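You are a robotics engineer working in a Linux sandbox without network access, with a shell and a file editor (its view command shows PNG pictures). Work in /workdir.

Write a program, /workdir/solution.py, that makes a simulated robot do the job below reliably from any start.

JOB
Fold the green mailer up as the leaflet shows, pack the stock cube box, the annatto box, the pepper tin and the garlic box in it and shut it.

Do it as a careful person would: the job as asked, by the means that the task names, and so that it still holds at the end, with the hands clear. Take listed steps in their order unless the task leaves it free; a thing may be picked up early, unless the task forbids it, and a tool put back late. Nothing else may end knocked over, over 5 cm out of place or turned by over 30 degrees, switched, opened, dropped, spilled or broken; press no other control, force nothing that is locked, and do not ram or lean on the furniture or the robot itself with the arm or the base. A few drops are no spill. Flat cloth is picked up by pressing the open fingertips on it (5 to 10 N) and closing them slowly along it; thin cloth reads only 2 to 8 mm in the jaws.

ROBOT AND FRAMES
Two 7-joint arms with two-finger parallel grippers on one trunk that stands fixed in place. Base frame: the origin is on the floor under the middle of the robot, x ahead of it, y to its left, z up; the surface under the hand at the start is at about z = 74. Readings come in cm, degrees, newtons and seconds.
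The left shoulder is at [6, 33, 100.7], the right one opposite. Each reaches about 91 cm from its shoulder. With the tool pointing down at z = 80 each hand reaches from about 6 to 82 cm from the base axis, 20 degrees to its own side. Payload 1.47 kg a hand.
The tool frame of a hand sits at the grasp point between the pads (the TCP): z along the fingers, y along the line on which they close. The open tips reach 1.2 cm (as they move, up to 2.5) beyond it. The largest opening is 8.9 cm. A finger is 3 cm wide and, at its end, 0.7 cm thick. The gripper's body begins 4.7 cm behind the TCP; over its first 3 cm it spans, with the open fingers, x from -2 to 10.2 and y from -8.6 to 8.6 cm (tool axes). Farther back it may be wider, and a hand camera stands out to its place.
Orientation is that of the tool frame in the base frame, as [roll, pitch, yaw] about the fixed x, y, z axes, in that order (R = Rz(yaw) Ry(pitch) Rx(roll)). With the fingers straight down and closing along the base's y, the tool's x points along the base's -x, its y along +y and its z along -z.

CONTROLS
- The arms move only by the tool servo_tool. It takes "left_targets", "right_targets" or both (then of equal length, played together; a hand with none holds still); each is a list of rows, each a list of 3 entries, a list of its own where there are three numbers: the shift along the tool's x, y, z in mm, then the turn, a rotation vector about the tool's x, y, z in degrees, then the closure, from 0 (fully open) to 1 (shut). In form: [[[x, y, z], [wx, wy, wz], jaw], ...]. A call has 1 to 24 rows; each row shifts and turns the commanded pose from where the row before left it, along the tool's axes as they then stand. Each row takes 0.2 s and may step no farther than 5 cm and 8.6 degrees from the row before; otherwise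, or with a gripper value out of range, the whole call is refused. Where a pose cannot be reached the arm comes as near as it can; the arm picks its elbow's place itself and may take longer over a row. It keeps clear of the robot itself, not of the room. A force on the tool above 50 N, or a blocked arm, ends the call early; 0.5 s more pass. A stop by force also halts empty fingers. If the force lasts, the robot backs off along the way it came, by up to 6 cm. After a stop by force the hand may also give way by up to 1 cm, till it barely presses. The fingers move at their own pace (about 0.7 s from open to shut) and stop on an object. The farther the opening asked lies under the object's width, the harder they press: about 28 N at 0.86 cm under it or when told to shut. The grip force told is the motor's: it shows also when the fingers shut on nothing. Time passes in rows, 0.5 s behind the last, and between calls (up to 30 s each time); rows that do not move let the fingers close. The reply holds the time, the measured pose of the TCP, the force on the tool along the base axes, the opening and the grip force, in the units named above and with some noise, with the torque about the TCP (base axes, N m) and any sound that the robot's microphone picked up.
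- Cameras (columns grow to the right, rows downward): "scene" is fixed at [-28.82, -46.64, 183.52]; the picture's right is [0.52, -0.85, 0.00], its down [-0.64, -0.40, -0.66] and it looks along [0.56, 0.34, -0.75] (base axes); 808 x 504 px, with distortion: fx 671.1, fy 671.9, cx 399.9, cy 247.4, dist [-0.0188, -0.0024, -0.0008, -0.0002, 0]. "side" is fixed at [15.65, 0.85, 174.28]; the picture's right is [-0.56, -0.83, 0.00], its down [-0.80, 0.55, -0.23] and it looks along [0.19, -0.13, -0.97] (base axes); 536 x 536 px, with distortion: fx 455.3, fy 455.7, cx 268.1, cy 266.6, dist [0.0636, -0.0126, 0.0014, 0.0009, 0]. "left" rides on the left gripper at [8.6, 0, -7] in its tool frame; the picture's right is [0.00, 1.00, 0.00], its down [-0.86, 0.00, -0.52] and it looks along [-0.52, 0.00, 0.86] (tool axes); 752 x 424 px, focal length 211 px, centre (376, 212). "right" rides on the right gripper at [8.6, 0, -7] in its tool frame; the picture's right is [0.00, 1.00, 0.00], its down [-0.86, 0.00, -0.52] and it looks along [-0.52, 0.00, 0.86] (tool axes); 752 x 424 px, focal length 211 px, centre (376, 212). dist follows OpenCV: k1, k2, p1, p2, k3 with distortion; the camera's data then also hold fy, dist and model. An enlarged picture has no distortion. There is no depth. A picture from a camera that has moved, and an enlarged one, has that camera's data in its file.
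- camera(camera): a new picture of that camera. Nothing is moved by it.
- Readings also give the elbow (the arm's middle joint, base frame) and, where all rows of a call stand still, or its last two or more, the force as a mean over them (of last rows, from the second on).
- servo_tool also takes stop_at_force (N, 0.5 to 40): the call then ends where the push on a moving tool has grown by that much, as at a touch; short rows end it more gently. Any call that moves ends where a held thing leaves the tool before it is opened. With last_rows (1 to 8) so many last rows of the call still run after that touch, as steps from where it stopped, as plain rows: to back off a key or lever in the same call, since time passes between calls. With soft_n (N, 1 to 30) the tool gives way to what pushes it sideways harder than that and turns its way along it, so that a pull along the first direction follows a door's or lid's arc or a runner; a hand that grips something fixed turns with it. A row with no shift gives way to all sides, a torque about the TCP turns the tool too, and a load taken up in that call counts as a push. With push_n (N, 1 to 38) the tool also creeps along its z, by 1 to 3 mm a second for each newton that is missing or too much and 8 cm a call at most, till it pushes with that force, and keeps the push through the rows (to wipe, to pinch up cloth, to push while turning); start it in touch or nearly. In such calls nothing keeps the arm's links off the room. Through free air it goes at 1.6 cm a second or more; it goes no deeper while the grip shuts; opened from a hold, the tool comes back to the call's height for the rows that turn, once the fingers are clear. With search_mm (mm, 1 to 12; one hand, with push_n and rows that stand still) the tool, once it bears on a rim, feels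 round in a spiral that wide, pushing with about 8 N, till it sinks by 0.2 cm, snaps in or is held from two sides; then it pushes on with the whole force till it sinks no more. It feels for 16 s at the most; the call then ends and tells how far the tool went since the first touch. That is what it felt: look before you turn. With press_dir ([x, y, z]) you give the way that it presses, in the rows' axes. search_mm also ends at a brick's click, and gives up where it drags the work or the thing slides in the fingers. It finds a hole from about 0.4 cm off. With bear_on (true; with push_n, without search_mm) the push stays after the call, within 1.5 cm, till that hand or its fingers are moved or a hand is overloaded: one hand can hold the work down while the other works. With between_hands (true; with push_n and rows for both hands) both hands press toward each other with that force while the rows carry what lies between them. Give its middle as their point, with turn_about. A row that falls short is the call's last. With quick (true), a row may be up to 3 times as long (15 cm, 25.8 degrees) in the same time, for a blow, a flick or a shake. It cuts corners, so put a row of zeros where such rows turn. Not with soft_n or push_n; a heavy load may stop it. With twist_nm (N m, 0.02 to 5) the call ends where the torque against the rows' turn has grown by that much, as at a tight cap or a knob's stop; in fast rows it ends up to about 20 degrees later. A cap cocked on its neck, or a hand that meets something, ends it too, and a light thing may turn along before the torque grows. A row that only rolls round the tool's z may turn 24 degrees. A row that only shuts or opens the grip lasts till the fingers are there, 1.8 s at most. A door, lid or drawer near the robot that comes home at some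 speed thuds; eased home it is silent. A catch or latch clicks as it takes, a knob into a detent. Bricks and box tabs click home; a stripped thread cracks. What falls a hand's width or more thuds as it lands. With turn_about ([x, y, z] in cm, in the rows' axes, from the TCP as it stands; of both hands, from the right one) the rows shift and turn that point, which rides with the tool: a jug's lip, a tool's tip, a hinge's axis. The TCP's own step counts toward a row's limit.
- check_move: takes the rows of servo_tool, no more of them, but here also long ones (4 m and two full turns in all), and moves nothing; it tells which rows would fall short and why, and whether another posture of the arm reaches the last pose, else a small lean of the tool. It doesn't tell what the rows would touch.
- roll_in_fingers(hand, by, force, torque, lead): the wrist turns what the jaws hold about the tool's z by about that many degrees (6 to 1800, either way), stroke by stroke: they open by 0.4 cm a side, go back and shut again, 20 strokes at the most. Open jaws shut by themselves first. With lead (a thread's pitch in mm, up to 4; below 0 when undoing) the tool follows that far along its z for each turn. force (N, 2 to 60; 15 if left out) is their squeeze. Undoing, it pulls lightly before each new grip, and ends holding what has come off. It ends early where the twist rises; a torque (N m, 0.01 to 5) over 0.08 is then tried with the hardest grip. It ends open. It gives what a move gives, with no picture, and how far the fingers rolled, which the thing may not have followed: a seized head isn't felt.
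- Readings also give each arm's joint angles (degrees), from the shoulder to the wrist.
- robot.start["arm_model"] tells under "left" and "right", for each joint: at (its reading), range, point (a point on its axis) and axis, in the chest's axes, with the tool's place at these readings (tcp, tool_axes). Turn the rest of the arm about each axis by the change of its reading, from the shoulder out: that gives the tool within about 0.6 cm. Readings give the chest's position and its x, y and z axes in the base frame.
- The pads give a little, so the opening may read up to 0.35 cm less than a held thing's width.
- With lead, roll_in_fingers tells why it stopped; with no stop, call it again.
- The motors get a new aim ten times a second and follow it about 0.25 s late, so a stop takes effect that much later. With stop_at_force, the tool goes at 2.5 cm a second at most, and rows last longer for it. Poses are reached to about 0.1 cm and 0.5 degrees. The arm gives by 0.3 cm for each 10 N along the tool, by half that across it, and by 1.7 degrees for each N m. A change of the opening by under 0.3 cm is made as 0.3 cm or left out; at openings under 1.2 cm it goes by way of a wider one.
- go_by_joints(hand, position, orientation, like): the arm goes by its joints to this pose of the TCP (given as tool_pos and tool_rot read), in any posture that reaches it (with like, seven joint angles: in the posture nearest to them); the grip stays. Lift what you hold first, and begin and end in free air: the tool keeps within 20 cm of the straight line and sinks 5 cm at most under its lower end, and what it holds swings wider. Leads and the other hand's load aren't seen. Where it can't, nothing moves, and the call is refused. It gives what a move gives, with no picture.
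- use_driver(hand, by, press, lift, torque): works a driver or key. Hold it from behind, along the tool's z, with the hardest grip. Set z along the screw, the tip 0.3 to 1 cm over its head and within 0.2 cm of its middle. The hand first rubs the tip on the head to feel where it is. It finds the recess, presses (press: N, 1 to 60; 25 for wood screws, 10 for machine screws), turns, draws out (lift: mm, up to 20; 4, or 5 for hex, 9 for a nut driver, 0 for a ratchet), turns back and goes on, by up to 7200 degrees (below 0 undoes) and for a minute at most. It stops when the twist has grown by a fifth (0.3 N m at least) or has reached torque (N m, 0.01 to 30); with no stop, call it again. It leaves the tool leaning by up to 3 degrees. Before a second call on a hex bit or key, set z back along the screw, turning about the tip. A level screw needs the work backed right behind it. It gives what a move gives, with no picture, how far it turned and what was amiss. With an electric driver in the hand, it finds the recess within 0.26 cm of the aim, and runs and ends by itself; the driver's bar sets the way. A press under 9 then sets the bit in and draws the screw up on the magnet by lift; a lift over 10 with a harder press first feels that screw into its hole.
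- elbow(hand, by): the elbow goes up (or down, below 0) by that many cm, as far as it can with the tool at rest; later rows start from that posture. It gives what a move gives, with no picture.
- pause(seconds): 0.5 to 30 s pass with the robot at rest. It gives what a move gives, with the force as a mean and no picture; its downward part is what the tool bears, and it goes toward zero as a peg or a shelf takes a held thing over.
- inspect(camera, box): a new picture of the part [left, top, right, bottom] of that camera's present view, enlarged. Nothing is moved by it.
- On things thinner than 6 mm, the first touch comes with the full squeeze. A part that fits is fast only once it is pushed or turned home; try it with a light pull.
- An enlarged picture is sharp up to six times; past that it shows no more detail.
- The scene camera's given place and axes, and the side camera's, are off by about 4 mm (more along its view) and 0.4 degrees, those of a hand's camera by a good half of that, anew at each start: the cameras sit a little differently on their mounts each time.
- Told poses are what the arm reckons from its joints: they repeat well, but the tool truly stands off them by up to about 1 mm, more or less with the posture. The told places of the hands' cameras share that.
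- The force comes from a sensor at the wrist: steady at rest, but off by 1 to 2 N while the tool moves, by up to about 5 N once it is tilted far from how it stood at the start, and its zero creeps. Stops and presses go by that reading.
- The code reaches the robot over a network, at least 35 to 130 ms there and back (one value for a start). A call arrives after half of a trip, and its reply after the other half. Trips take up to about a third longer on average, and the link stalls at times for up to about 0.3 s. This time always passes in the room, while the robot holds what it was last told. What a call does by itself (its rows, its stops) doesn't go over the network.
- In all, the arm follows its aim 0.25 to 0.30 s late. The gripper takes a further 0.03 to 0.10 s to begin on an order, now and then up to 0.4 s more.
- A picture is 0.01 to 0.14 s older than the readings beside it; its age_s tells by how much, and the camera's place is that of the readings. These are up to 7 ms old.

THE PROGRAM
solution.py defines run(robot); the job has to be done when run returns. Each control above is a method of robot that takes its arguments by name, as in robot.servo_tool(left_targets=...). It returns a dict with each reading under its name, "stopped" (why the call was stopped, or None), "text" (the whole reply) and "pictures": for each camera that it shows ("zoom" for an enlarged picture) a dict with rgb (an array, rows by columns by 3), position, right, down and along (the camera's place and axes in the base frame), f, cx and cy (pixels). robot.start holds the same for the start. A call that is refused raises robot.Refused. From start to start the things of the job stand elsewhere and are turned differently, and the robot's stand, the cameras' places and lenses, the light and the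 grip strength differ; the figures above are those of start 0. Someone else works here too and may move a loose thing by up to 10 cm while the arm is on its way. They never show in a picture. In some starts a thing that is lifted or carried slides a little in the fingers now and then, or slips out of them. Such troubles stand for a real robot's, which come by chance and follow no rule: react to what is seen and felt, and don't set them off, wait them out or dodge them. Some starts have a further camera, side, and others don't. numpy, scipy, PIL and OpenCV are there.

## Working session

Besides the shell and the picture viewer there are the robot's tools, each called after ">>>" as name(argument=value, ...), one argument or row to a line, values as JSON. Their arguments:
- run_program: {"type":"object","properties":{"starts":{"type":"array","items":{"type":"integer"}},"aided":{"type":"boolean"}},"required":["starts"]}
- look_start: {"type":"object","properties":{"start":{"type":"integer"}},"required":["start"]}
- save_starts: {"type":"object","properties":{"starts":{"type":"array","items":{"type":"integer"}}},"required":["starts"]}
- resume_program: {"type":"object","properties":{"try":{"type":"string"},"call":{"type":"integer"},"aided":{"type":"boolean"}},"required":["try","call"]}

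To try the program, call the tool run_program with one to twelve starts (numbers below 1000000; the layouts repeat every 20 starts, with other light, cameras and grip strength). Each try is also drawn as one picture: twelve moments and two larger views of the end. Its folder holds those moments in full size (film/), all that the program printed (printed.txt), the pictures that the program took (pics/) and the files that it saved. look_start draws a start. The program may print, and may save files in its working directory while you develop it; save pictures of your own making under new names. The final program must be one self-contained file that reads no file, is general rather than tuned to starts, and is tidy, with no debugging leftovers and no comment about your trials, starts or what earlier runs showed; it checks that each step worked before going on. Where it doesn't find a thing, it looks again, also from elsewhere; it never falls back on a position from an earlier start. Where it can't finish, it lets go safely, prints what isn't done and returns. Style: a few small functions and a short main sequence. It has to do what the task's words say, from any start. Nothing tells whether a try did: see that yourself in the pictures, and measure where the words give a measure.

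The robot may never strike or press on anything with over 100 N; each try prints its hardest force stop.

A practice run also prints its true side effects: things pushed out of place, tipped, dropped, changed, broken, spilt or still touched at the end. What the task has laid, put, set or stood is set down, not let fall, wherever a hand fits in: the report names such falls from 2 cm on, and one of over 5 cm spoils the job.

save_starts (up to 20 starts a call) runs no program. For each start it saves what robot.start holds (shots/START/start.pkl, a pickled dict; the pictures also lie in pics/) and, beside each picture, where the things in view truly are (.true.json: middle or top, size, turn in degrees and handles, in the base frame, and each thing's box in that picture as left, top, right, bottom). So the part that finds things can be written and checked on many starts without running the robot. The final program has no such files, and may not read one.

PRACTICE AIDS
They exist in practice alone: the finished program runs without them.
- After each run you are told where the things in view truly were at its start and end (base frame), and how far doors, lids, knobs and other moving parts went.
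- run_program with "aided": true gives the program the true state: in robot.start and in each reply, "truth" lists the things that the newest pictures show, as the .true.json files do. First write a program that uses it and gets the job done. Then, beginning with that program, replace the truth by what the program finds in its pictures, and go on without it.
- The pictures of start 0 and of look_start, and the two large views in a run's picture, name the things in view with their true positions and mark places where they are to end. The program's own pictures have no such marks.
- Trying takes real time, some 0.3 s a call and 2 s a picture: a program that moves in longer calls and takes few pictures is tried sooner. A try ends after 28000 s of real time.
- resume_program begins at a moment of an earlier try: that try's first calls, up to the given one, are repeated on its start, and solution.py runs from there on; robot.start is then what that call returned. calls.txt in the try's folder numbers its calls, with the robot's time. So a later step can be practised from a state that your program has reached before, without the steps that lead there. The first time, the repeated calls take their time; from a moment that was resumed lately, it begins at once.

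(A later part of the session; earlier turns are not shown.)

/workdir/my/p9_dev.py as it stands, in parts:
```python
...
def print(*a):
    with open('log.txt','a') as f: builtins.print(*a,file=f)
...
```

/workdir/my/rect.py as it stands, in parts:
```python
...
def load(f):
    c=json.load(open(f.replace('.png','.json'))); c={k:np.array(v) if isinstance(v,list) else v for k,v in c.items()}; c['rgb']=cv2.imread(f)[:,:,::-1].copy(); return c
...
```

```bash
cd /workdir && cat my/p4_pack.py my/p9_dev.py; cat my/mk.sh my/final.sh my/from.sh
```

```text
# -------------------- Packing

class Item:
    """A thing to find by its size and by the ranges of its redness and yellowness."""

    def __init__(self, name, size, *tints):
        self.name, self.size, self.tints = name, size, np.array(tints)
        self.place = self.heading = None

    def outline(self):
        return rim(np.array([(1, 1, 0), (1, -1, 0), (-1, -1, 0), (-1, 1, 0)]) * self.size / 2, self.size[0] / 8)

    def distance(self, points):
        """How far points of the table, given as complex numbers, lie outside it."""
        local = (points - complex(*self.place[:2])) * np.exp(-1j * np.radians(self.heading))
        beyond = np.array([np.abs(local.real) - self.size[0] / 2, np.abs(local.imag) - self.size[1] / 2])
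        return np.hypot(*np.maximum(beyond, 0)) + np.minimum(beyond.max(0), 0)

    def rings(self, levels):
        """Points just inside and just outside its outline, at the given heights."""
        flat, out = self.outline()
        return [np.concatenate([flat + by * out + levels * UP for by in offsets])
                for offsets in ((-0.1, -0.3, -0.8), (0.2, 0.5, 0.9))]

    def fits(self, state, view, span):
        """Its best places in a picture: if only its top shows its colour, and if its sides do too."""
        colour = np.mean([((view.tint > low) & (view.tint < high)).all(2) for low, high in self.tints], 0)
        maps = [(view, cv2.morphologyEx(np.float32(colour * view.lit), cv2.MORPH_CLOSE, np.ones((3, 3), np.uint8)))]
        flat, out = self.outline()
        top = self.rings(self.size[2] + 0.3)
        state = search(state, maps, *top, span, 90, 0.7)[1]
        eye = (view.lens(state)[0] - [state["x"], state["y"], TABLE]) @ turn(UP, state["heading"])
        whole = self.rings(0.8 + self.size[2] * (((eye - flat) * out).sum(1, keepdims=True) < 0))
        return [search(state, maps, *rings, 1.5, 20, 0.15) for rings in (top, whole)]

    def locate(self, box, views, near, span):
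        """Looks for it round about a place. True if one of the pictures shows it."""
        best = least = 0.45
        for view in views:
            for score, fit in self.fits({**box.state, "x": near[0], "y": near[1]}, view, span):
                if score > best:
                    best, self.place, self.heading = score, np.array([fit["x"], fit["y"], TABLE]), fit["heading"]
        spot_note(self,best)#DEV
        return best > least


def find_items(arms, box):
    """Finds the board to the right of the mailer, and the things on it."""
    board = Item("seasoning board", (30, 12, 1), [(0.08, 0.15), (0.25, 0.45)])
    items = [Item("stock cube box", (6.6, 3.4, 1.7), [(-0.05, 0.5), (0.35, 3)]),
             Item("annatto box", (5.8, 3.6, 1.7), [(0.3, -0.2), (3, 0.24)]),
             Item("pepper tin", (5.4, 3.6, 1.6), [(-3, -3), (-0.04, -0.07)]),
             Item("garlic box", (6.2, 3.4, 1.6), [(-0.06, 0.035), (0.08, 0.17)], [(-0.06, -0.05), (0.08, 0.17)])]
    views = []
    for beside in ([10, -10, 0], [6, -24, 0], [20, -16, 0], [0, -4, 0]):
        park(arms, RIGHT, box.place + beside)
        views.append(snap(arms, "right"))
        if len(views) > 1 and board.locate(box, views, box.place + [10, -33, 0], 20) and all(
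                item.locate(box, views, board.place, 15) for item in items):
            return board, items
    raise Failed("the things to pack were not found")


def best_spot(arms, box, things, width, depth):
    """The place and heading at which both arms work best on a mailer of this half width, clear of the things."""
    x, y, angle = (grid.ravel() for grid in np.meshgrid(
        box.home[0] + np.arange(depth + 1), box.home[1] + np.arange(-16, 15), np.arange(-12, 33, 3)))
    border = rim(np.array([(6, width, 0), (6, -width, 0), (-6, -width, 0), (-6, width, 0)]), 1.5)[0] @ [1, 1j, 0]

    def points(part, *local):
        now = [box.state[key] + part * (goal - box.state[key]) for key, goal in zip(PLACE, (x, y, angle))]
        return (now[0] + 1j * now[1])[:, None] + np.exp(1j * np.radians(now[2]))[:, None] * np.array(local)

    def room(part):
        return np.min([thing.distance(points(part, *border, 12 - 8j)).min(1) for thing in things], 0)

    def short(by):
        return np.maximum(by, 0) ** 2

    cost = 0.02 * np.abs(points(1, 0) - points(0, 0))[:, 0] ** 2 + 10 * short(6 - room(1))
    cost += 1000 * short(np.minimum(room(0), 2.5) - np.min([room(part) for part in np.linspace(0.1, 1, 10)], 0))
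    facing = 0
    for side in NAME:
        shoulder = complex(*arms.shoulder[side][:2])
        wrists = points(1, -7 + 20j * side, 7 + 20j * side, -1 + 30j * side, -10 + 13j * side, -3)
        reach = np.abs(wrists - shoulder)
        cost += (short(25 - reach) * (width > 15) + short(reach - 65)).sum(1)
        facing += np.angle(points(1, 0)[:, 0] - shoulder, deg=True) / 2
    k = np.argmin(cost + 0.03 * (angle - facing) ** 2)
    return np.array([x[k], y[k], TABLE]), angle[k]


def shift_mailer(arms, box, things, way, width, depth):
    """Slides the mailer over the table to where the arms work best."""
    for _ in range(4):
        place, angle = best_spot(arms, box, things, width, depth)
        print('SPOT',box.place[:2],round(box.state['heading']),'->',place[:2],angle,*[((arms.shoulder[s]-place)@turn(UP,angle))[:2].round() for s in NAME])#DEV
        if np.linalg.norm(place - box.place) < 2.5 and abs(angle - box.state["heading"]) < 5:
            return
        hold(arms, box, RIGHT, way)
        grip, spins = arms.aim[RIGHT], [(t, turn(UP, t * (angle - box.state["heading"]))) for t in np.linspace(0, 1, 9)]
        arms.go(RIGHT, *[(box.place + t * (place - box.place) + spin @ (grip[0] - box.place), spin @ grip[1], None)
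                         for t, spin in spins], step=1)
        box.state.update(x=place[0], y=place[1], heading=angle)
        release(arms)
        look(arms, box)


def over(place, camera, h, width):
    """The hand's pose over a place on the table, leaning as it must to keep clear of the lid."""
    axes = turn(UP, camera) @ tool(0, 14)
    return place + h * UP - axes @ tip(3.5), axes, width


def lane(box, place):
    """The way that leads from a place, round the lid, to the right side of the mailer."""
    u, v, _ = (place - box.place) @ box.axes
    return place, box.place + box.axes @ [u, min(v, -24), 0], box.place + box.axes @ [0, -24, 0]


def grip_heading(arms, box, item):
    """Of the two ways to take a thing, the one that suits the wrist and keeps the camera off leaflet and lid."""
    bearing = heading(item.place - arms.shoulder[RIGHT])

    def cost(camera):
        way = turn(UP, camera) @ U
        reach = np.linalg.norm((item.place + 6 * way - arms.shoulder[RIGHT])[:2])
        leaflet = np.linalg.norm((item.place + 13 * way - box.home - 33 * U) / [1, 2.5, 1])
        lid = np.linalg.norm(item.place + 13 * way - box.place - 3 * box.axes[:, 0])
        return (max(24 - reach, reach - 64, 0) + max(abs(camera - bearing) - 165, 0) / 5 - camera / 360
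                + 2 * max(14 - leaflet, 14 - lid, 0))

    return min((bearing + wrap(item.heading + flip - bearing - 22) + 22 for flip in (0, 180)), key=cost)


def hover(arms, box, item, camera):
    """Looks at a thing from just above it, and from beside that if glare hides it. True if it is where it was."""
    seen, cameras = item.place, (camera, camera, np.clip(camera, -120, 190))
    way = [over(place, angle, 14, SPAN) for place, angle in zip(lane(box, seen), cameras)]
    arms.fly(RIGHT, way[2])
    arms.go(RIGHT, way[1], way[0], step=3)
    asides = [arms.handy(RIGHT, over(seen + box.axes @ by, camera, 10, SPAN)) for by in ([0, -7, 0], [-5, -11, 0])]
    for pose in (over(seen, camera, 7, SPAN), *asides):
        arms.go(RIGHT, pose, STAY, STAY, step=3)
        if found := item.locate(box, [snap(arms, "right")], seen, 11):
            break
    if found and np.linalg.norm(item.place - seen) < 2 and abs(wrap(item.heading - camera, 180)) < 15:
        return True
    arms.go(RIGHT, *way)
    if not found:
        seek(arms, box, item)
    return False


def seek(arms, box, item):
    """Looks from farther off, and from several sides, for a thing that is not where it was."""
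    for aside in ([0, 19, 0], [-9, 12, 0], [6, 24, 0]):
        park(arms, RIGHT, item.place + aside)
        if item.locate(box, [snap(arms, "right")], item.place, 14):
            return
    raise Failed(f"the {item.name} was not found")


def pick(arms, box, item, camera):
    """Takes a thing across its width, and brings it low over the table to the side of the mailer."""
    camera, width = camera + wrap(item.heading - camera, 180), item.size[1] + 2
    arms.go(RIGHT, over(item.place, camera, 7, width), over(item.place, camera, 4.5, width), STAY, STAY, step=1.5)
    if not arms.go(RIGHT, over(item.place, camera, 0.5, width), step=0.3, stop_at_force=4):
        arms.shift(RIGHT, 0.3 * UP)
    arms.go(RIGHT, (None, None, 0), STAY, STAY)
    print('   grip',arms.read(RIGHT,'gripper_width'),'%.1f'%(arms.aim[RIGHT][0][2]-76.4))#DEV
    arms.holds[RIGHT], arms.load = pick, item
    start, corner, beside = lane(box, item.place)
    carry(arms, over(start, camera, 4.2, 0), step=1)
    carry(arms, over(corner, camera, 4.2, 0))
    for angle in np.linspace(np.clip(camera, -120, 190), box.state["heading"] + 180, 3):
        carry(arms, over(beside, angle, 4.2, 0))


def carry(arms, *path, step=2.5, **options):
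    """Moves the right hand, and checks that it still holds its load."""
    arms.go(RIGHT, *path, step=step, **options)
    if abs(arms.read(RIGHT, "gripper_width") - arms.load.size[1]) > 0.8:
        raise Failed(f"the {arms.load.name} does not sit in the hand")


def set_down(arms):
    """Lowers the hand until its load touches, and opens it."""
    item, width = arms.load, arms.read(RIGHT, "gripper_width")
    tips = arms.aim[RIGHT][0] + arms.aim[RIGHT][1] @ tip()
    item.place, arms.load, arms.holds = np.array([*tips[:2], TABLE]), None, {}
    item.heading = heading(arms.aim[RIGHT][1][:, 0])
    if width > 1:
        arms.shift(RIGHT, (TABLE + 0.3 - tips[2]) * UP, step=0.3, stop_at_force=3.5)
        print('set %.1f'%(arms.aim[RIGHT][0][2]-76.4))#DEV
        arms.go(RIGHT, (None, None, width + 1.2), STAY, STAY, STAY)


def put_in(arms, box, board, item, v):
    """Carries a thing into the mailer, passing in front of the wing."""
    shift_mailer(arms, box, [board, item], take_side, 13, 3)
    camera = grip_heading(arms, box, item)
    if not hover(arms, box, item, camera):
        raise Failed(f"the {item.name} is not where it was")
    try:
        pick(arms, box, item, camera)
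        look(arms, box)
        path = [box.pose(point, tool(180, -14)) for point in (
            (-3.8, -15, 4.2), (-3.8, -13.5, 8), (-3.8, v, 8), (0.2, v, 8), (0.2, v, 5))]
        carry(arms, STAY)
        carry(arms, *path)
    finally:
        if arms.load:
            set_down(arms)
    arms.go(RIGHT, *[(place, None, None) for place, _, _ in path[3:1:-1]], step=1.5)


import builtins, pickle
def main(arms, box):
    find_mailer(arms, box)
    board, items = find_items(arms, box)
    stages = [fold_walls, fold_ears, fold_sides, pack, shut_lid]
    if RESUME: stages=stages[3 if box.state['wing',LEFT]>80 and not arms.holds.get(RIGHT)==take_side else 2 if box.state['back ear',LEFT]>80 else 1 if box.state['front ear',RIGHT]>50 else 0:]#DEV
    for stage in stages:
        stage(arms, box, board, items)
np.set_printoptions(precision=1, suppress=True, linewidth=200)
def print(*a):
    with open('log.txt','a') as f: builtins.print(*a,file=f)
def truth(r):
    T={t['name'].replace('green mailer ',''):t for t in r.get('truth',[])}; m=T.get('green mailer')
    for wall,e,kids in(('front wall',-1,('left front ear','right front ear')),('back wall',1,('lid','left back ear','right back ear'))):
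        for k in kids:
            if m and not m['tilt'] and wall not in T and k in T and T[k]['pivot'][2]>75:
                p=turn(UP,m['yaw']+90).T@(np.array(T[k]['pivot'])-m['centre']); a=np.array(T[k]['axis'])@turn(UP,m['yaw']+90)
                T[wall]={'now':heading([p[0]*e-5.4,p[2]]) if k=='lid' else heading(np.sign(a[2])*a[[0,2]]*[e,1])}
    return T
KEY={'front wall':'front','back wall':'back','lid':'lid','tuck flap':'tuck'}
for s_ in NAME: KEY.update({f'{NAME[s_]} {a}':(b,s_) for a,b in{'front ear':'front ear','back ear':'back ear','outer wall':'outer','wall top':'top','inner wall':'inner','lid wing':'wing'}.items()})
def abbr(k): return k if isinstance(k,str) else NAME[k[1]][0].upper()+''.join(w[0] for w in k[0].split())
def true_state(r):
    T=truth(r); s={KEY[n]:t['now'] for n,t in T.items() if 'now' in t}
    if 'green mailer' in T: m=T['green mailer']; s.update(x=m['centre'][0],y=m['centre'][1],heading=wrap(m['yaw']+90))
    return s
def note(arms,box,tag):
    T=truth(arms.reply); m=T.get('green mailer'); o=[' ',tag]
    now={abbr(KEY[n]):t['now'] for n,t in T.items() if 'now' in t}; old=note.__dict__
    o+=[f'{k}={a:.0f}' for k,a in now.items() if abs(a-old.get(k,0))>1.5]; old.update({k:a for k,a in now.items() if abs(a-old.get(k,0))>1.5})
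    o+=[f'F{NAME[s][0]}{(box.axes.T@arms.excess(s,0)).round().astype(int)}' for s in NAME if np.linalg.norm(arms.excess(s,0))>1.9]
    if m and (np.abs(m['centre']-box.place).max()>.25 or m['tilt']): o+=['M',box.axes.T@(m['centre']-box.place),'%.0f'%wrap(m['yaw']+90-heading(box.axes[:,0])),m['tilt'] or '']
    print(*o)
def sweep(s,side,path,step,seen=Arms.sweep): seen(s,side,path,step); note(s,BOX,'sw')
Arms.sweep=sweep; BOX=None
class Spy:
    def __init__(s,r): s.r=r; s.start=r.start; s.n=0; s.Refused=r.Refused; s.true={}; s.things={}; s.take(r.start)
    def take(s,r):
        new=true_state(r)
        if 'x' in new and 'x' in s.true and np.hypot(new['x']-s.true['x'],new['y']-s.true['y'])>1.5 and s.arms.holds.get(RIGHT) not in(take_front,take_front_from_above,take_side) and s.arms.holds.get(LEFT)!=hold_back: print('  MOVED',s.n,'mailer',[s.true[k] for k in PLACE],[new[k] for k in PLACE])
        s.true.update(new)
        for n,t in truth(r).items():
            if ('box' in n or 'tin' in n or 'board' in n):
                if n in s.things and not s.arms.load and np.linalg.norm(np.subtract(t['centre'],s.things[n]['centre'])[:2])>.8: print('  MOVED',s.n,n,s.things[n]['centre'],t['centre'])
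                s.things[n]=t
    watch=True
    def __getattr__(s,k):
        def f(**kw):
            r=getattr(s.r,k)(**kw); s.n+=1; s.take(r)
            if 'time' in r:
                with open('joints.txt','a') as g: builtins.print(s.n,k[0],*[np.round(r[f'{h}_joint angles']).astype(int) for h in('left','right')],file=g)
            if r.get('stopped') and 'as was asked' not in r['stopped']: print('  STOP',s.n,r['stopped'][:75])
            for l in r.get('text','').split('\n'):
                if 'heard' in l.lower(): print('  HEARD',s.n,repr(l[:160]))
            return r
        return f
seen_measure=measure; seen_find=find_mailer; seen_snap=snap; LOOKS=[]; SHOTS=[]
def snap(arms,camera):
    v=seen_snap(arms,camera); SHOTS.append((camera,v.picture)); return v
def record(box,before,tag):
    T=SPY.true; keys=[k for k in PANELS if k in box.loose or before and k in before['hoped']]
    pickle.dump((tag,SHOTS,before,dict(T),SPY.things),open(f'look{SPY.n:04d}.pkl','wb')); SHOTS.clear()
    if CHEAT: box.state.update({k:T[k] for k in [*PLACE,*keys] if k in T})
    print(tag,SPY.n,box.place[:2],'%.0f'%box.state['heading'],*[f'{abbr(k)}={box.state[k]:.0f}' for k in keys],*[f'!{abbr(k)}{box.state[k]-T[k]:+.1f}' for k in [*PLACE,*keys] if k in T and abs(box.state[k]-T[k])>{'x':.24,'y':.24,'heading':1.2,'back':2.5,'lid':3}.get(k,4)])
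    A=SPY.arms; pickle.dump((box.__dict__,{k:v for k,v in A.__dict__.items() if k not in('robot','holds','load')},{s:w.__name__ for s,w in A.holds.items()},SPY.true,SPY.things,SPY.n),open(f'box{SPY.n:04d}.pkl','wb'))
def measure(box,views):
    before=pickle.loads(pickle.dumps(box.__dict__))
    if CHEAT: box.hoped={}
    else: seen_measure(box,views)
    box.state.update(x=box.state['x']+BIAS*box.axes[0,0],y=box.state['y']+BIAS*box.axes[1,0])
    record(box,before,'LOOK')
def find_mailer(arms,box):
    if RESUME: return
    seen_find(arms,box); print('mounts',*['%.2f'%v for k,v in box.state.items() if k[0] in('left','right')]); record(box,None,'FIND')
ITEMS=('stock cube box','garlic box','annatto box','pepper tin')
seen_items=find_items
def find_items(arms,box):
    if RESUME:
        its=[Item.__new__(Item) for d in box.items]
        for i,d in zip(its,box.items): i.__dict__=d
        return its[0],its[1:]
    b,its=seen_items(arms,box); box.items=[i.__dict__ for i in [b]+its]; record(box,None,'ITEMS'); return b,its
def spot_note(it,score):
    T=SPY.things.get(it.name)
    if T and it.place is not None:
        e=(it.place-T['centre'])@turn(UP,it.heading); a=wrap(it.heading-T['yaw'],90)
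        if score<.5 or it.place@V<SPY.true['y']-12 and (abs(e[:2]*[.5,1]).max()>.6 or abs(a)>6): print('  spot',it.name[:7],'%.2f'%score,e[:2],'%.0f'%a)
seen_shift=shift_mailer
def shift_mailer(arms,box,board,way,*a):
    if not (RESUME and (box.state['lid']>30 or way!=take_side and box.state['front ear',RIGHT]>50)): seen_shift(arms,box,board,way,*a)
def run(robot):
    import traceback; global SPY,BOX
    SPY=Spy(robot); box=Mailer()
    if RESUME:
        arms=Arms.__new__(Arms); box.__dict__,arms.__dict__,h,SPY.true,SPY.things,SPY.n=pickle.load(open(RESUME,'rb')); arms.robot=SPY; arms.load=None; arms.holds={s:globals()[w] for s,w in h.items()}
    else: arms=Arms(SPY)
    SPY.arms=arms; BOX=box
    try: main(arms,box); print('DONE')
    except Exception: print(''.join(l for l in traceback.format_exc().splitlines(True) if '^^' not in l and 'File' not in l)[-400:],[arms.read(s,'joint angles').round() for s in NAME]); note(arms,box,'fail')
CHEAT=False
BIAS=0
RESUME=None
cd /workdir/my; cat p1_rig.py p15_card.py p2_see.py p3_fold.py p4_pack.py ${1:-p5_main.py} p9_dev.py > ../solution.py; cd ..; python -c "import solution"
cd /workdir/my; cat p1_rig.py p15_card.py p2_see.py p3_fold.py p4_pack.py p5_main.py | grep -v '#DEV' | sed -e :a -e '/^\n*$/{$d;N;ba' -e '}' > ../solution.py; cd ..; python -c "import solution"; python -m pyflakes solution.py 2>/dev/null; awk 'length>120{print FILENAME": "FNR" long"}' solution.py; wc -l solution.py; md5sum solution.py
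# usage: from.sh <run folder name> <call>
cd /workdir; sh my/mk.sh; python - "$1" "$2" <<'P'
import sys,base64
d=open(f'/workdir/runs/{sys.argv[1]}/box{int(sys.argv[2]):04d}.pkl','rb').read()
s=open('/workdir/solution.py').read().replace("pickle.load(open(RESUME,'rb'))","pickle.loads(RESUME)").replace('RESUME=None',f'RESUME={d!r}')
open('/workdir/solution.py','w').write(s)
P
```

```bash
cd /workdir && ls runs/076_start133 && cat runs/076_start133/printed.txt | cut -c1-400 && ls runs/076_start133/pics | grep png | awk -F_ '$1>=590' | tr '\n' ' ' && awk '{print}' runs/076_start133/calls.txt | sed -n '600,830p' | cut -c1-70 | paste - - | column -t | head -120
```

```text
calls.txt
film
film.png
pics
printed.txt
solution.py
Trying again: stopped in row 6 (right hand): the held thing left the tool; the commanded pose is now the measured one
Trying again: the pepper tin is not where it was
Trying again: stopped in row 6 (right hand): the force on the tool passed its limit at 54 N (the readings are from after the stop); the commanded pose is now the measured one
Trying again: stopped in row 22 (right hand): the force on the tool passed its limit at 57 N (the readings are from after the stop); the commanded pose is now the measured one
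Trying again: stopped in row 22 (right hand): the force on the tool passed its limit at 56 N (the readings are from after the stop); the commanded pose is now the measured one
Trying again: stopped in row 22 (right hand): the force on the tool passed its limit at 55 N (the readings are from after the stop); the commanded pose is now the measured one
Stopped: the step 'lower lid' did not work. Not done: shut lid.
595_right.png 597_right.png 599_left.png 601_left.png 609_right.png 620_left.png 622_left.png 631_right.png 633_right.png 635_left.png 637_left.png 645_left.png 647_left.png 654_right.png 656_right.png 659_left.png 661_left.png 668_right.png 670_right.png 672_right.png 677_right.png 679_left.png 681_left.png 685_right.png 687_right.png 695_left.png 697_left.png 704_right.png 706_right.png 709_left.png 711_left.png 718_right.png 729_left.png 731_left.png 740_right.png 742_right.png 744_left.png 746_left.png 753_right.png 765_left.png 767_left.png 776_right.png 778_right.png 780_left.png 782_left.png 794_right.png 796_right.png 798_left.png 800_left.png 812_right.png 814_right.png 816_left.png 818_left.png 829_right.png 831_right.png 833_left.png 835_left.png 846_right.png 848_right.png 850_left.png 852_left.png bash: column: command not found
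```

```bash
cd /workdir && sed -n '600,812p' runs/076_start133/calls.txt | cut -c1-44 | paste - - - - ; ls runs/076_start133/film; cat /tmp/mont3.py
```

```text
600 1220.9 s go_by_joints	601 1222.7 s servo_tool	602 1222.7 s camera	603 1224.4 s servo_tool
604 1224.4 s camera	605 1229.6 s go_by_joints	606 1231.0 s servo_tool	607 1234.5 s servo_tool
608 1235.5 s servo_tool	609 1239.1 s servo_tool	610 1241.5 s servo_tool	611 1241.5 s camera
612 1243.4 s servo_tool	613 1243.4 s camera	614 1245.0 s servo_tool	615 1245.1 s camera
616 1248.2 s servo_tool	617 1249.6 s servo_tool	618 1253.4 s go_by_joints	619 1254.4 s servo_tool
620 1254.5 s camera	621 1256.5 s servo_tool	622 1256.6 s camera	623 1258.2 s servo_tool
624 1258.3 s camera	625 1260.3 s go_by_joints	626 1261.2 s servo_tool	627 1261.3 s camera
628 1263.0 s servo_tool	629 1263.0 s camera	630 1272.6 s go_by_joints	631 1274.8 s servo_tool
632 1278.4 s servo_tool	633 1279.4 s servo_tool	634 1281.2 s servo_tool	635 1282.4 s go_by_joints
636 1283.4 s servo_tool	637 1283.5 s camera	638 1285.1 s servo_tool	639 1285.2 s camera
640 1287.9 s servo_tool	641 1289.9 s servo_tool	642 1291.3 s servo_tool	643 1292.9 s servo_tool
644 1298.4 s go_by_joints	645 1299.8 s servo_tool	646 1299.8 s camera	647 1301.5 s servo_tool
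648 1301.5 s camera	649 1302.6 s go_by_joints	650 1303.6 s servo_tool	651 1303.7 s camera
652 1305.1 s servo_tool	653 1305.2 s camera	654 1307.1 s go_by_joints	655 1308.5 s servo_tool
656 1312.1 s servo_tool	657 1313.1 s servo_tool	658 1314.9 s servo_tool	659 1316.5 s servo_tool
660 1316.5 s camera	661 1318.3 s servo_tool	662 1321.7 s servo_tool	663 1323.3 s servo_tool
664 1324.7 s servo_tool	665 1325.8 s servo_tool	666 1327.4 s servo_tool	667 1331.9 s servo_tool
668 1336.3 s servo_tool	669 1338.0 s servo_tool	670 1338.1 s camera	671 1339.7 s servo_tool
672 1339.8 s camera	673 1340.9 s servo_tool	674 1344.5 s servo_tool	675 1347.2 s servo_tool
676 1348.8 s servo_tool	677 1350.8 s servo_tool	678 1352.4 s servo_tool	679 1357.7 s go_by_joints
680 1359.0 s servo_tool	681 1359.1 s camera	682 1360.7 s servo_tool	683 1360.8 s camera
684 1362.2 s servo_tool	685 1362.3 s camera	686 1363.7 s servo_tool	687 1363.8 s camera
688 1368.5 s go_by_joints	689 1369.9 s servo_tool	690 1373.6 s servo_tool	691 1374.6 s servo_tool
692 1377.0 s servo_tool	693 1378.6 s servo_tool	694 1378.6 s camera	695 1380.5 s servo_tool
696 1383.9 s servo_tool	697 1384.7 s servo_tool	698 1386.3 s servo_tool	699 1387.5 s servo_tool
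700 1388.3 s servo_tool	701 1390.9 s servo_tool	702 1393.3 s servo_tool	703 1395.8 s servo_tool
704 1397.3 s servo_tool	705 1397.4 s camera	706 1399.0 s servo_tool	707 1399.1 s camera
708 1400.2 s servo_tool	709 1404.2 s servo_tool	710 1406.9 s servo_tool	711 1408.5 s servo_tool
712 1410.5 s servo_tool	713 1412.1 s servo_tool	714 1417.5 s go_by_joints	715 1418.8 s servo_tool
716 1418.9 s camera	717 1420.5 s servo_tool	718 1420.6 s camera	719 1422.0 s servo_tool
720 1422.1 s camera	721 1423.5 s servo_tool	722 1423.6 s camera	723 1428.6 s go_by_joints
724 1430.4 s servo_tool	725 1433.2 s servo_tool	726 1434.2 s servo_tool	727 1439.5 s servo_tool
728 1441.2 s servo_tool	729 1442.8 s servo_tool	730 1444.3 s servo_tool	731 1445.5 s servo_tool
732 1449.5 s go_by_joints	733 1451.1 s servo_tool	734 1451.1 s camera	735 1452.8 s servo_tool
736 1452.8 s camera	737 1454.5 s servo_tool	738 1454.5 s camera	739 1456.2 s servo_tool
740 1456.2 s camera	741 1464.0 s go_by_joints	742 1465.8 s servo_tool	743 1469.2 s servo_tool
744 1470.2 s servo_tool	745 1475.1 s servo_tool	746 1476.7 s servo_tool	747 1478.1 s servo_tool
748 1479.3 s servo_tool	749 1483.0 s go_by_joints	750 1484.6 s servo_tool	751 1484.7 s camera
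752 1486.3 s servo_tool	753 1486.4 s camera	754 1487.6 s servo_tool	755 1487.7 s camera
756 1488.9 s servo_tool	757 1489.0 s camera	758 1494.6 s go_by_joints	759 1496.6 s servo_tool
760 1500.0 s servo_tool	761 1501.0 s servo_tool	762 1505.9 s servo_tool	763 1507.5 s servo_tool
764 1508.9 s servo_tool	765 1510.1 s servo_tool	766 1513.9 s go_by_joints	767 1515.5 s servo_tool
768 1515.5 s camera	769 1517.2 s servo_tool	770 1517.2 s camera	771 1518.2 s servo_tool
772 1518.3 s camera	773 1519.3 s servo_tool	774 1519.4 s camera	775 1525.0 s go_by_joints
776 1526.8 s servo_tool	777 1530.2 s servo_tool	778 1531.2 s servo_tool	779 1536.2 s servo_tool
780 1537.8 s servo_tool	781 1539.3 s servo_tool	782 1540.5 s servo_tool	783 1544.3 s go_by_joints
784 1545.8 s servo_tool	785 1545.9 s camera	786 1547.6 s servo_tool	787 1547.6 s camera
788 1548.7 s servo_tool	789 1548.7 s camera	790 1549.8 s servo_tool	791 1549.8 s camera
00_0s.png
01_38s.png
02_91s.png
03_138s.png
04_239s.png
05_348s.png
06_532s.png
07_742s.png
08_919s.png
09_1078s.png
10_1327s.png
11_1550s.png
import sys,glob,os
from PIL import Image, ImageDraw
d=sys.argv[2]; rows=[]
L=sorted(glob.glob(d+'/pics/*_left.png'),key=lambda p:int(os.path.basename(p).split('_')[0]))
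for p in eval('L['+sys.argv[3]+']'):
    im=Image.open(p).crop((291,175,481,365)).resize((260,260),Image.BICUBIC); ImageDraw.Draw(im).text((4,4),d[-3:]+' '+os.path.basename(p),fill='yellow'); rows.append(im)
W=6; M=Image.new('RGB',(260*W,260*((len(rows)+W-1)//W)))
for i,im in enumerate(rows): M.paste(im,(260*(i%W),260*(i//W)))
M.save(sys.argv[1])
```

```bash
cd /workdir && python - <<'P'
from PIL import Image
d='runs/076_start133/pics/'
names=['622_left','631_right','637_left','647_left','656_right','661_left','672_right','687_right','697_left','706_right','711_left','742_right']
W,H=752,424
im=Image.new('RGB',(3*640,4*361))
from PIL import ImageDraw
for i,n in enumerate(names):
    p=Image.open(d+n+'.png').convert('RGB').crop((130,40,622,317)).resize((640,361),Image.LANCZOS)
    ImageDraw.Draw(p).text((5,5),n,fill='red')
    im.paste(p,(640*(i%3),361*(i//3)))
im.save('/tmp/m133.png')
P
```

```text
(no output)
```

View /tmp/m133.png

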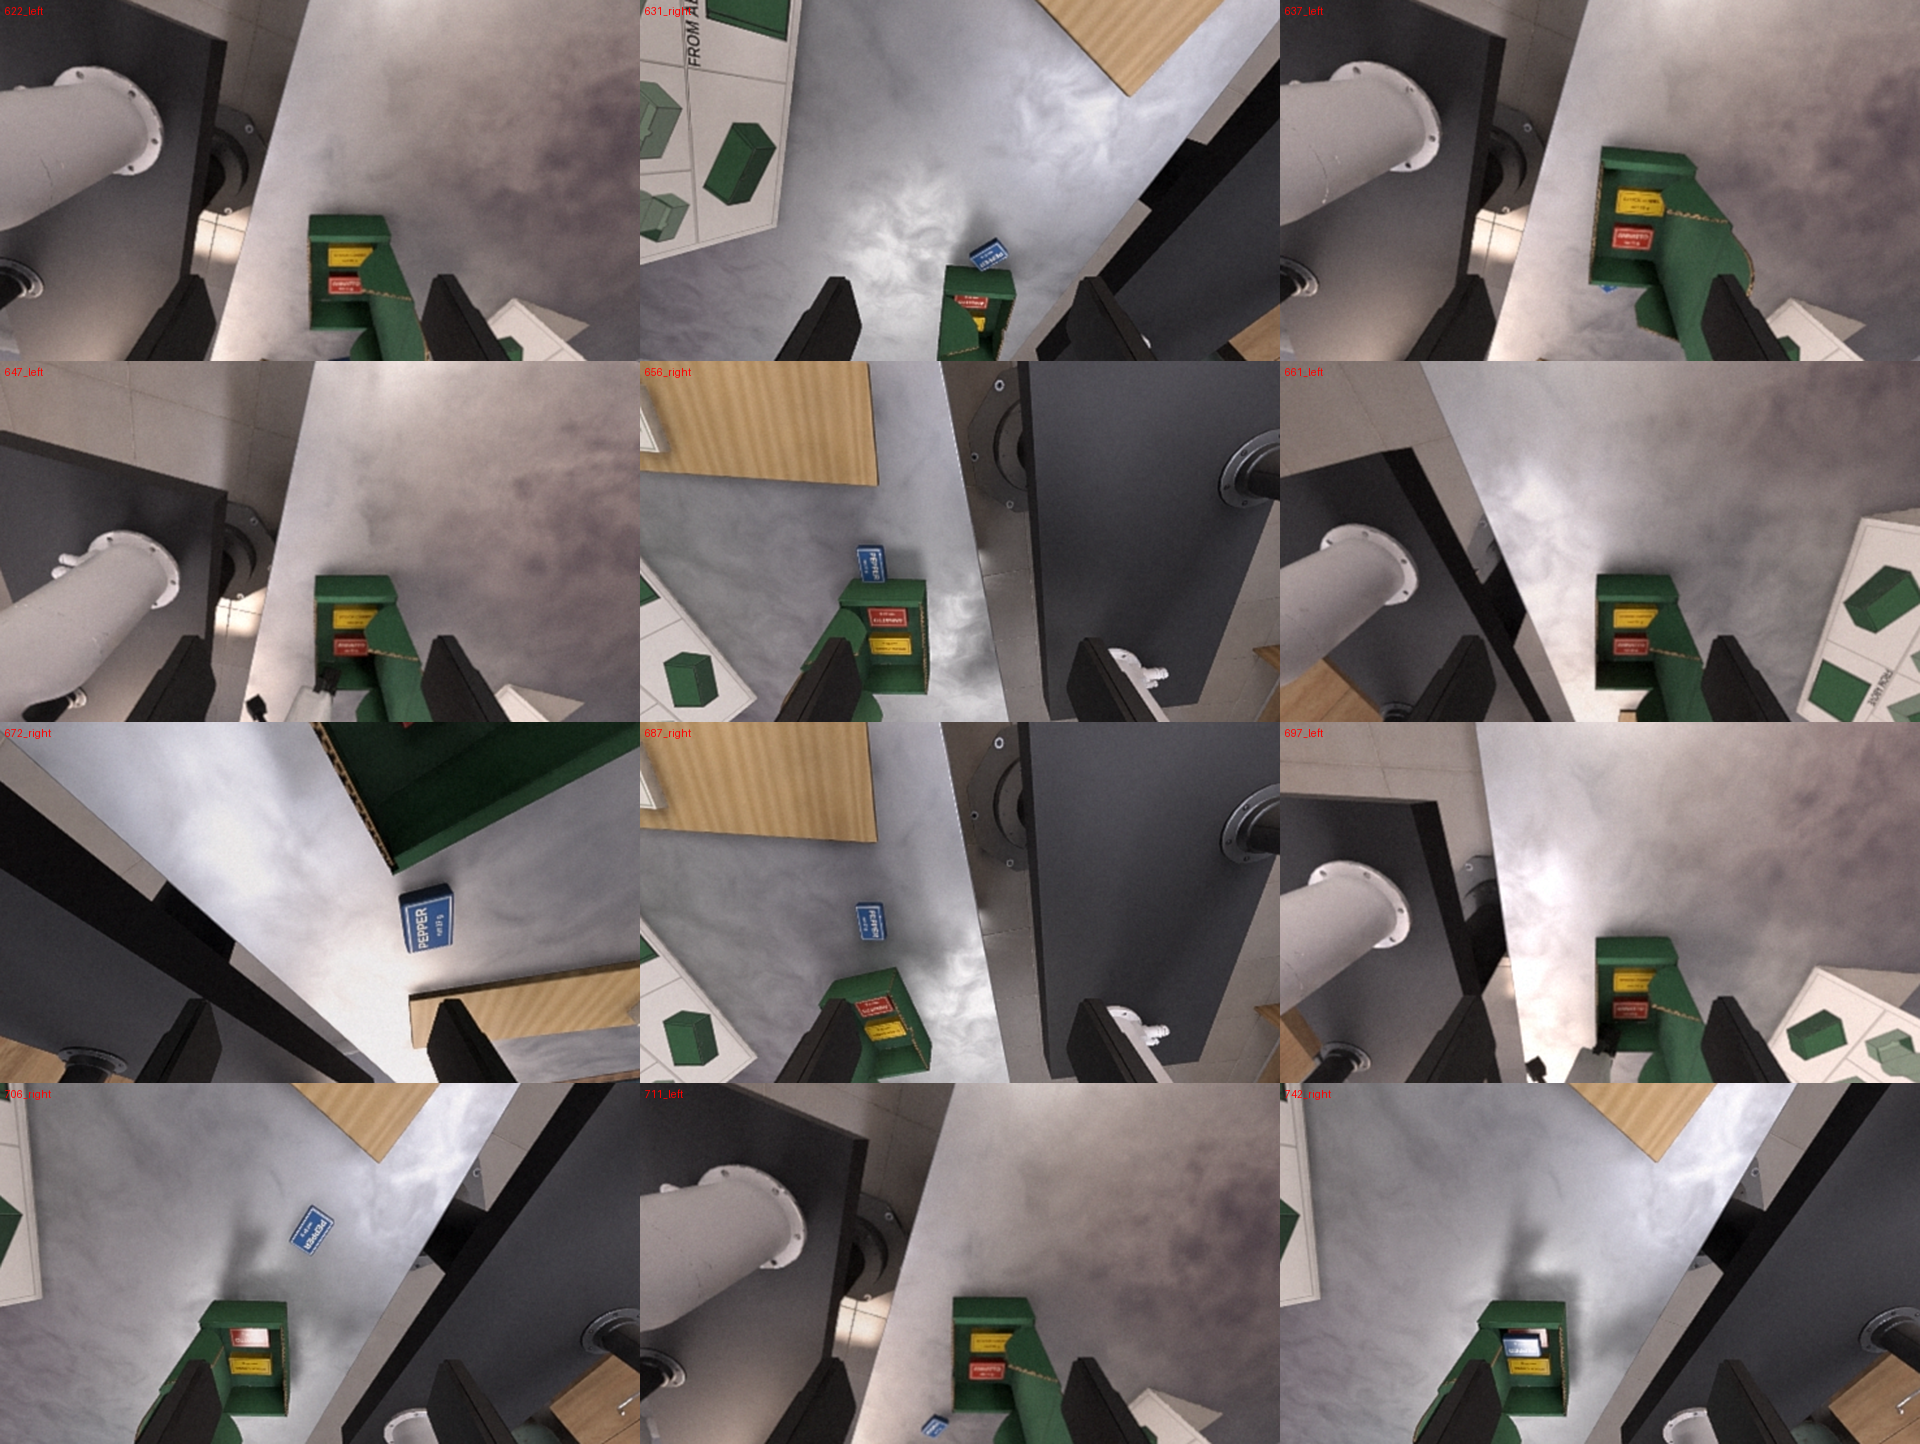

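```bash
cd /workdir && python - <<'P'
from PIL import Image, ImageDraw
import json, numpy as np
d='runs/076_start133/pics/'
names=['654_right','668_right','670_right','672_right','677_right','718_right']
im=Image.new('RGB',(2*752,3*424))
for i,n in enumerate(names):
    p=Image.open(d+n+'.png').convert('RGB')
    ImageDraw.Draw(p).text((5,5),n,fill='red')
    im.paste(p,(752*(i%2),424*(i//2)))
    j=json.load(open(d+n+'.json')); print(n,{k:np.round(v,2).tolist() for k,v in j.items() if k in('position','right','along')})
im.save('/tmp/m133.png')
P
cat my/evi.py | head -40; cat my/col.py | head -60; cat my/mock.py | head -80
```

```text
654_right {'position': [37.86, -15.24, 109.92], 'right': [-0.98, 0.21, 0.0], 'along': [0.11, 0.51, -0.86]}
668_right {'position': [47.53, 27.9, 88.17], 'right': [0.86, -0.51, -0.0], 'along': [-0.37, -0.61, -0.7]}
670_right {'position': [45.48, 20.26, 91.1], 'right': [0.86, -0.51, -0.0], 'along': [-0.37, -0.61, -0.7]}
672_right {'position': [40.25, 18.11, 91.1], 'right': [0.86, -0.51, -0.0], 'along': [-0.37, -0.61, -0.7]}
677_right {'position': [42.05, 8.24, 109.9], 'right': [-1.0, -0.0, -0.0], 'along': [0.0, 0.52, -0.86]}
718_right {'position': [37.0, -8.23, 88.05], 'right': [-0.97, 0.26, 0.0], 'along': [0.18, 0.69, -0.71]}
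# offline item vision: close views, first survey, in-box checks
import sys,pickle,glob,numpy as np,multiprocessing; sys.path.insert(0,'/workdir')
import solution as S,re,inspect
S.spot_note=lambda it,b:setattr(it,'score',b)
src=inspect.getsource(S.seen_items); G={'Item':S.Item}; exec('if 1:\n'+src[src.index('    board ='):src.index('    views = []')],G)
def one(d):
    out=[]; prev=None; steps={int(m[1]):m[2] for m in re.finditer(r'STEP (\d+) put_in (.*) -?3',open(d+'/log.txt').read())}; last=None
    for f in sorted(glob.glob(d+'/look*.pkl')):
        n=int(f[-8:-4]); k=max([s for s in steps if s<n],default=None)
        if n>45 and (not steps or n<min(steps) or n>max(steps)+40): continue
        tag,shots,before,T,things=pickle.load(open(f,'rb')); box=S.Mailer(); box.__dict__=pickle.load(open(f.replace('look','box'),'rb'))[0]
        def test(kind,it,views,near,span,th):
            it.place=None; ok=it.locate(box,views,np.array(near),span)
            e=(it.place-th['centre'])@S.turn(S.UP,it.heading) if ok else np.zeros(3); out.append((kind,it.name[:5],it.score,abs(e[0]),abs(e[1]),abs(S.wrap(it.heading-th['yaw'],90)) if ok else 0,f[5:8]+f[14:16]+':'+str(n)))
        if tag=='ITEMS':
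            V=[S.View(*s) for s in shots]; b=G['board']
            if b.name in things: test('first',b,V,box.place+[10,-33,0],20,things[b.name])
            else: b.locate(box,V,box.place+[10,-33,0],20)
            for it in G['items']: test('first',it,V,b.place,15,things[it.name])
        elif k:
            it=[i for i in G['items'] if i.name==steps[k]][0]; th=prev[it.name]; near=th['centre']
            now=things[it.name]; inbox=np.linalg.norm(np.subtract(now['centre'],box.place)[:2])<7
            if now['centre'][2]<76 and not inbox: th=now
            for j,s in enumerate(s for s in shots if s[0]=='right' and s[1]['position'][2]<100): test('close' if j==0 and np.allclose(near,th['centre'],atol=1) else 'aside',it,[S.View(*s)],near,11,th)
            V=[S.View(*s) for s in shots[-4:]]
            if len(V)==4 and all(v.picture['position'][2]>100 for v in V):
                for i2 in G['items']:
                    if np.linalg.norm(np.subtract(things[i2.name]['centre'],box.place)[:2])>12: test('absent',i2,V,box.place,6,things[i2.name])
                if inbox: test('inbox',it,V,now['centre'],6,now)
        prev=things
    return out
R=sum(multiprocessing.Pool(2).map(one,[d for a in sys.argv[1:] for d in sorted(glob.glob('runs/'+a))],1),[])
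for key in sorted({r[:2] for r in R}):
    r=[x for x in R if x[:2]==key]; a=np.array([x[2:6] for x in r]); w=min(r,key=lambda x:x[2]*(-1 if key[0]=='absent' else 1))
    print(*key,len(r),'score %.2f %.2f %.2f'%tuple(np.percentile(a[:,0],[0,50,100])),'max err %.2f %.2f %.0f'%tuple(a[:,1:].max(0)),w[6])
import sys; sys.path.insert(0,'/workdir/my')
from kin import gripper
from scipy.spatial import cKDTree
exec(open('/workdir/solution.py').read()); import builtins; print=builtins.print
def fill(o):
    g=np.stack(np.meshgrid(np.arange(o[:,0].min(),o[:,0].max(),.3),np.arange(o[:,1].min(),o[:,1].max(),.3)),-1).reshape(-1,2)
    g=[p for p in g if cv2.pointPolygonTest(o[:,:2].astype('f'),tuple(p),False)>0]
    e=[a+(b-a)*t for a,b in zip(o[:,:2],np.roll(o[:,:2],1,0)) for t in np.arange(0,1,.2/np.linalg.norm(b-a))]
    g=np.array(g+e); return np.c_[g,np.full(len(g),.15)]
FILL={k:fill(p[2]) for k,p in PANELS.items()}
box=Mailer(); box.place=np.zeros(3); box.axes=np.eye(3)
def near(pose,angles,skip=(),lim=1.3):
    F=folded(angles); f,b=[cKDTree(g@pose[1].T+pose[0]) for g in gripper(1-pose[2]/8.88)]; o={}
    for k,P in FILL.items():
        Q=P@F[k][0].T+F[k][1]; d=b.query(Q)[0].min()
        if k not in skip: d=min(d,f.query(Q)[0].min())
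        if d-.15<lim: o[short(k)]=round(float(d-.15),1)
    if b.data[:,2].min()<4: o['low']=round(float(b.data[:,2].min()),1)
    return o
def sdf(P,pose):
    q=(P-pose[0])@pose[1]; w=pose[2]/2; r=tip(pose[2])[2]; x,y,z=q[:,0],abs(q[:,1]),q[:,2]
    def bx(x,y,z,X,Y,Z,rad=0):
        d=np.stack([np.maximum(lo+rad*k-c,c-hi+rad*k) for c,(lo,hi),k in((x,X,1),(y,Y,0),(z,Z,1))]); 
        if rad: d=np.stack([np.hypot(np.maximum(d[0],0),np.maximum(d[2],0))+np.minimum(np.maximum(d[0],d[2]),0)-rad,d[1]])
        return np.linalg.norm(np.maximum(d,0),axis=0)+np.minimum(d.max(0),0)
    def seg(a,b,rad,X):
        a,b=np.array(a),np.array(b); p=np.c_[y,z]-a; t=np.clip(p@(b-a)/((b-a)@(b-a)),0,1); d=np.stack([np.linalg.norm(p-t[:,None]*(b-a),axis=1)-rad,abs(x)-X])
        return np.linalg.norm(np.maximum(d,0),axis=0)+np.minimum(d.max(0),0)
    ky,kz=np.interp(w,[0,2.2,4.44],[5.15,7.2,8.7]),np.interp(w,[0,2.2,4.44],[-3.7,-5,-7])
    return np.min([bx(x,y,z,(-1.55,1.55),(w,w+.68),(r-4.07,r),.4),bx(x,y,z,(-.8,.8),(w,w+1.3),(r-4.07,r-.92)),seg((w+1,r-4.5),(w+2.6,r-5.8),.6,1.5),seg((w+1,r-4.5),(2,-6.5),.6,1.5),seg((w+2.6,r-5.8),(ky-.6,kz),.6,.6),
        bx(x,y,z,(-2.4,2.4),(-9,5.15),(-9,-4.7)),bx(x,y,z,(-3.5,3.5),(-9,4.6),(-25,-9)),bx(x,y,z,(-5.7,0),(-9,2),(-12,-8.2)),bx(x,y,z,(7.5,10.8),(-9,1.2),(-10,-6.6)),bx(x,y,z,(0,8),(-9,1),(-14,-9))],axis=0)
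def gap(pose,A,keys):
    F=folded(A); return sdf(np.concatenate([FILL[k]@F[k][0].T+F[k][1] for k in keys]),pose).min()-.15
def pushsim(path,A,key,off=np.zeros(3),watch=()):
    A=dict(A); a=top=A.get(key,0); a0=a; o={}; tr=[]
    for i,(p,q) in enumerate(zip(path,path[1:])):
        for P in between(p,q,.25):
            P=(P[0]+off,P[1],P[2]); g=lambda b:gap(P,{**A,key:b},[key]); rest=max(a0,.66*top-15)
            if g(a)<-.03:
                ok=[b for d in range(1,40) for b in(a+d,a-d) if b<173 and g(b)>=-.03][:1]
                if not ok: o.setdefault('JAM',i)
                else: a=ok[0]
            while abs(a-rest)>2 and g(a+2*np.sign(rest-a))>=-.03: a+=2*np.sign(rest-a)
            top=max(top,a)
            for k in watch:
                d=gap(P,{**A,key:a},[k])
                if d<o.get(short(k),(.5,))[0]: o[short(k)]=(round(float(d),1),i)
        tr.append(int(a))
    return tr,o
import sys,pickle,inspect; sys.path.insert(0,'/workdir/my')
from kin import *; from lay import layouts
G={}; exec(open('/workdir/solution.py').read(),G); G['print']=lambda *a:a[0]=='SPOT' and sys.argv[1:] and print(G['MOCK'].n,*a[1:]); G['note']=lambda *a:None
G['Arms'].excess=lambda s,side,f:np.zeros(3)
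class Mock:
    Refused=RuntimeError
    def __init__(s,n,L):
        s.start=pickle.load(open(f'/workdir/shots/{n}/start.pkl','rb')); s.start['truth']=list(L.values()); s.arms={h:Arm(h) for h in('left','right')}; s.n=n; s.t=0; s.out={}; s.k=0; s.A=None
        s.pose={h:(np.array(s.start[h+'_tool_pos']),np.diag([-1.,1,-1]),0) for h in s.arms}
        for h,a in s.arms.items(): a.seed(*s.pose[h][:2])
    def rep(s):
        r={'stopped':None,'text':'click','time':s.t,'truth':s.start['truth']}
        for h,(p,R,j) in s.pose.items(): r.update({h+'_tool_pos':p,h+'_tool_rot':Rot.from_matrix(R).as_euler('xyz',degrees=True),h+'_contact_force':np.zeros(3),h+'_gripper_width':3.5 if s.A and s.A.load else max(8.88*(1-j),1.1),h+'_joint angles':s.arms[h].q})
        return r
    def pause(s,seconds): s.t+=seconds; return s.rep()
    def go_by_joints(s,hand,position,orientation,like):
        R=Rot.from_euler('xyz',orientation,degrees=True).as_matrix(); s.pose[hand]=(np.array(position,float),R,s.pose[hand][2]); s.arms[hand].q=np.array(like,float); e=s.arms[hand].ik(s.pose[hand][0],R,25)
        if e>.1: o=s.out.setdefault(s.tag()+':'+hand[0],{}); o['SWING']=min(o.get('SWING',9),-e*4)
        return s.rep()
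    def tag(s):
        names=[f.function for f in inspect.stack(0)]; names=[n for n in names[2:names.index('main')] if n not in('call','play','go','shift','<lambda>','<genexpr>','attempt','sweep','until','hold','pack','fold_walls','fold_ears','fold_sides','shut_lid')][::-1]; return '/'.join(names[:2])
    def servo_tool(s,**kw):
        tag=s.tag()
        rows={h:kw[h+'_targets'] for h in s.arms if h+'_targets' in kw}; tag+=':'+''.join(h[0] for h in rows); N=len(next(iter(rows.values()))); s.t+=.2*N+.6
        o=s.out.setdefault(tag,{})
        for i in range(N):
            for h in rows:
                p,R,_=s.pose[h]; d,w,j=rows[h][i]; s.pose[h]=(p+R@d/10,R@Rot.from_rotvec(w,degrees=True).as_matrix(),j); s.k+=np.linalg.norm(d)/10+np.linalg.norm(w)/3
            c={}
            for h in rows:
                a=s.arms[h]; e=a.track(*s.pose[h][:2]); c[h[0]+'ik']=6.3-e*4
                if e>2: a.seed(*s.pose[h][:2])
                c[h[0]+'J1']=145-abs(a.q[0]); c[h[0]+'J7']=176-abs(a.q[6]); c[h[0]+'J4']=179-a.q[3]
            if s.k>=5 or i==N-1:
                s.k=0; c.update(clearance(s.arms,s.pose)); c['hands']+=3; c['lhand-own']+=1; c['rhand-own']+=1; c['lhand-arm']+=2; c['rhand-arm']+=2
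            for k,v in c.items():
                if v<-3 and 1<len(sys.argv)<6: print('#',s.n,k,[f.function for f in inspect.stack(0)][3:8],*[np.round(s.pose[h][0]) for h in s.arms],*[s.arms[h].q.round() for h in s.arms])
                if v<5.5: o[k]=min(o.get(k,9),v-5.5)
        return s.rep()
Ls=layouts(); res={}
def measure(box,views):
    box.state.update(box.hoped)
    if ('back ear',-1) in box.hoped and 'back' not in box.hoped: box.state.update(back=70,front=79)
    box.hoped={}
def find_mailer(arms,box):
    m=Ls[arms.robot.n]['green mailer']; T=dict(x=m['centre'][0],y=m['centre'][1],heading=G['wrap'](m['yaw']+90))
    G.update(refine=lambda s,*a:{**s,**T},relocate=lambda s,*a:s,merit=lambda *a:999); G['seen_find'](arms,box)
def locate(it,box,views,near,span):
    L=Ls[G['MOCK'].n]; P=np.array([L[k]['centre'] for k in G['ITEMS']])
    it.place,it.heading=(P.mean(0),G['heading'](P[1]-P[0])) if 'board' in it.name else (np.array(L[it.name]['centre']),L[it.name]['yaw']); it.place[2]=74; return True
G.update(is_packed=lambda *a:True,measure=measure,find_mailer=find_mailer,snap=lambda *a:None,record=lambda *a:None); G['Item'].locate=locate
def one(n):
    m=Mock(n,Ls[n]); G['MOCK']=m; m.A=G['Arms'](m); G['main'](m.A,G['Mailer']()); return m.out
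ns=list(map(int,sys.argv[1:])) or range(20)
for n,out in zip(ns,multiprocessing.Pool(2).map(one,ns,1)):
    for t,o in out.items():
        for k,v in o.items(): res.setdefault(t,{}).setdefault(k,[]).append(f'{n}:{-v:.0f}')
for t,o in res.items(): print(t,'|'.join(k+' '+' '.join(sorted(v,key=lambda e:-int(e.split(':')[1]))[:6])+(f' +{len(v)-6}' if len(v)>6 else '') for k,v in o.items()))
```

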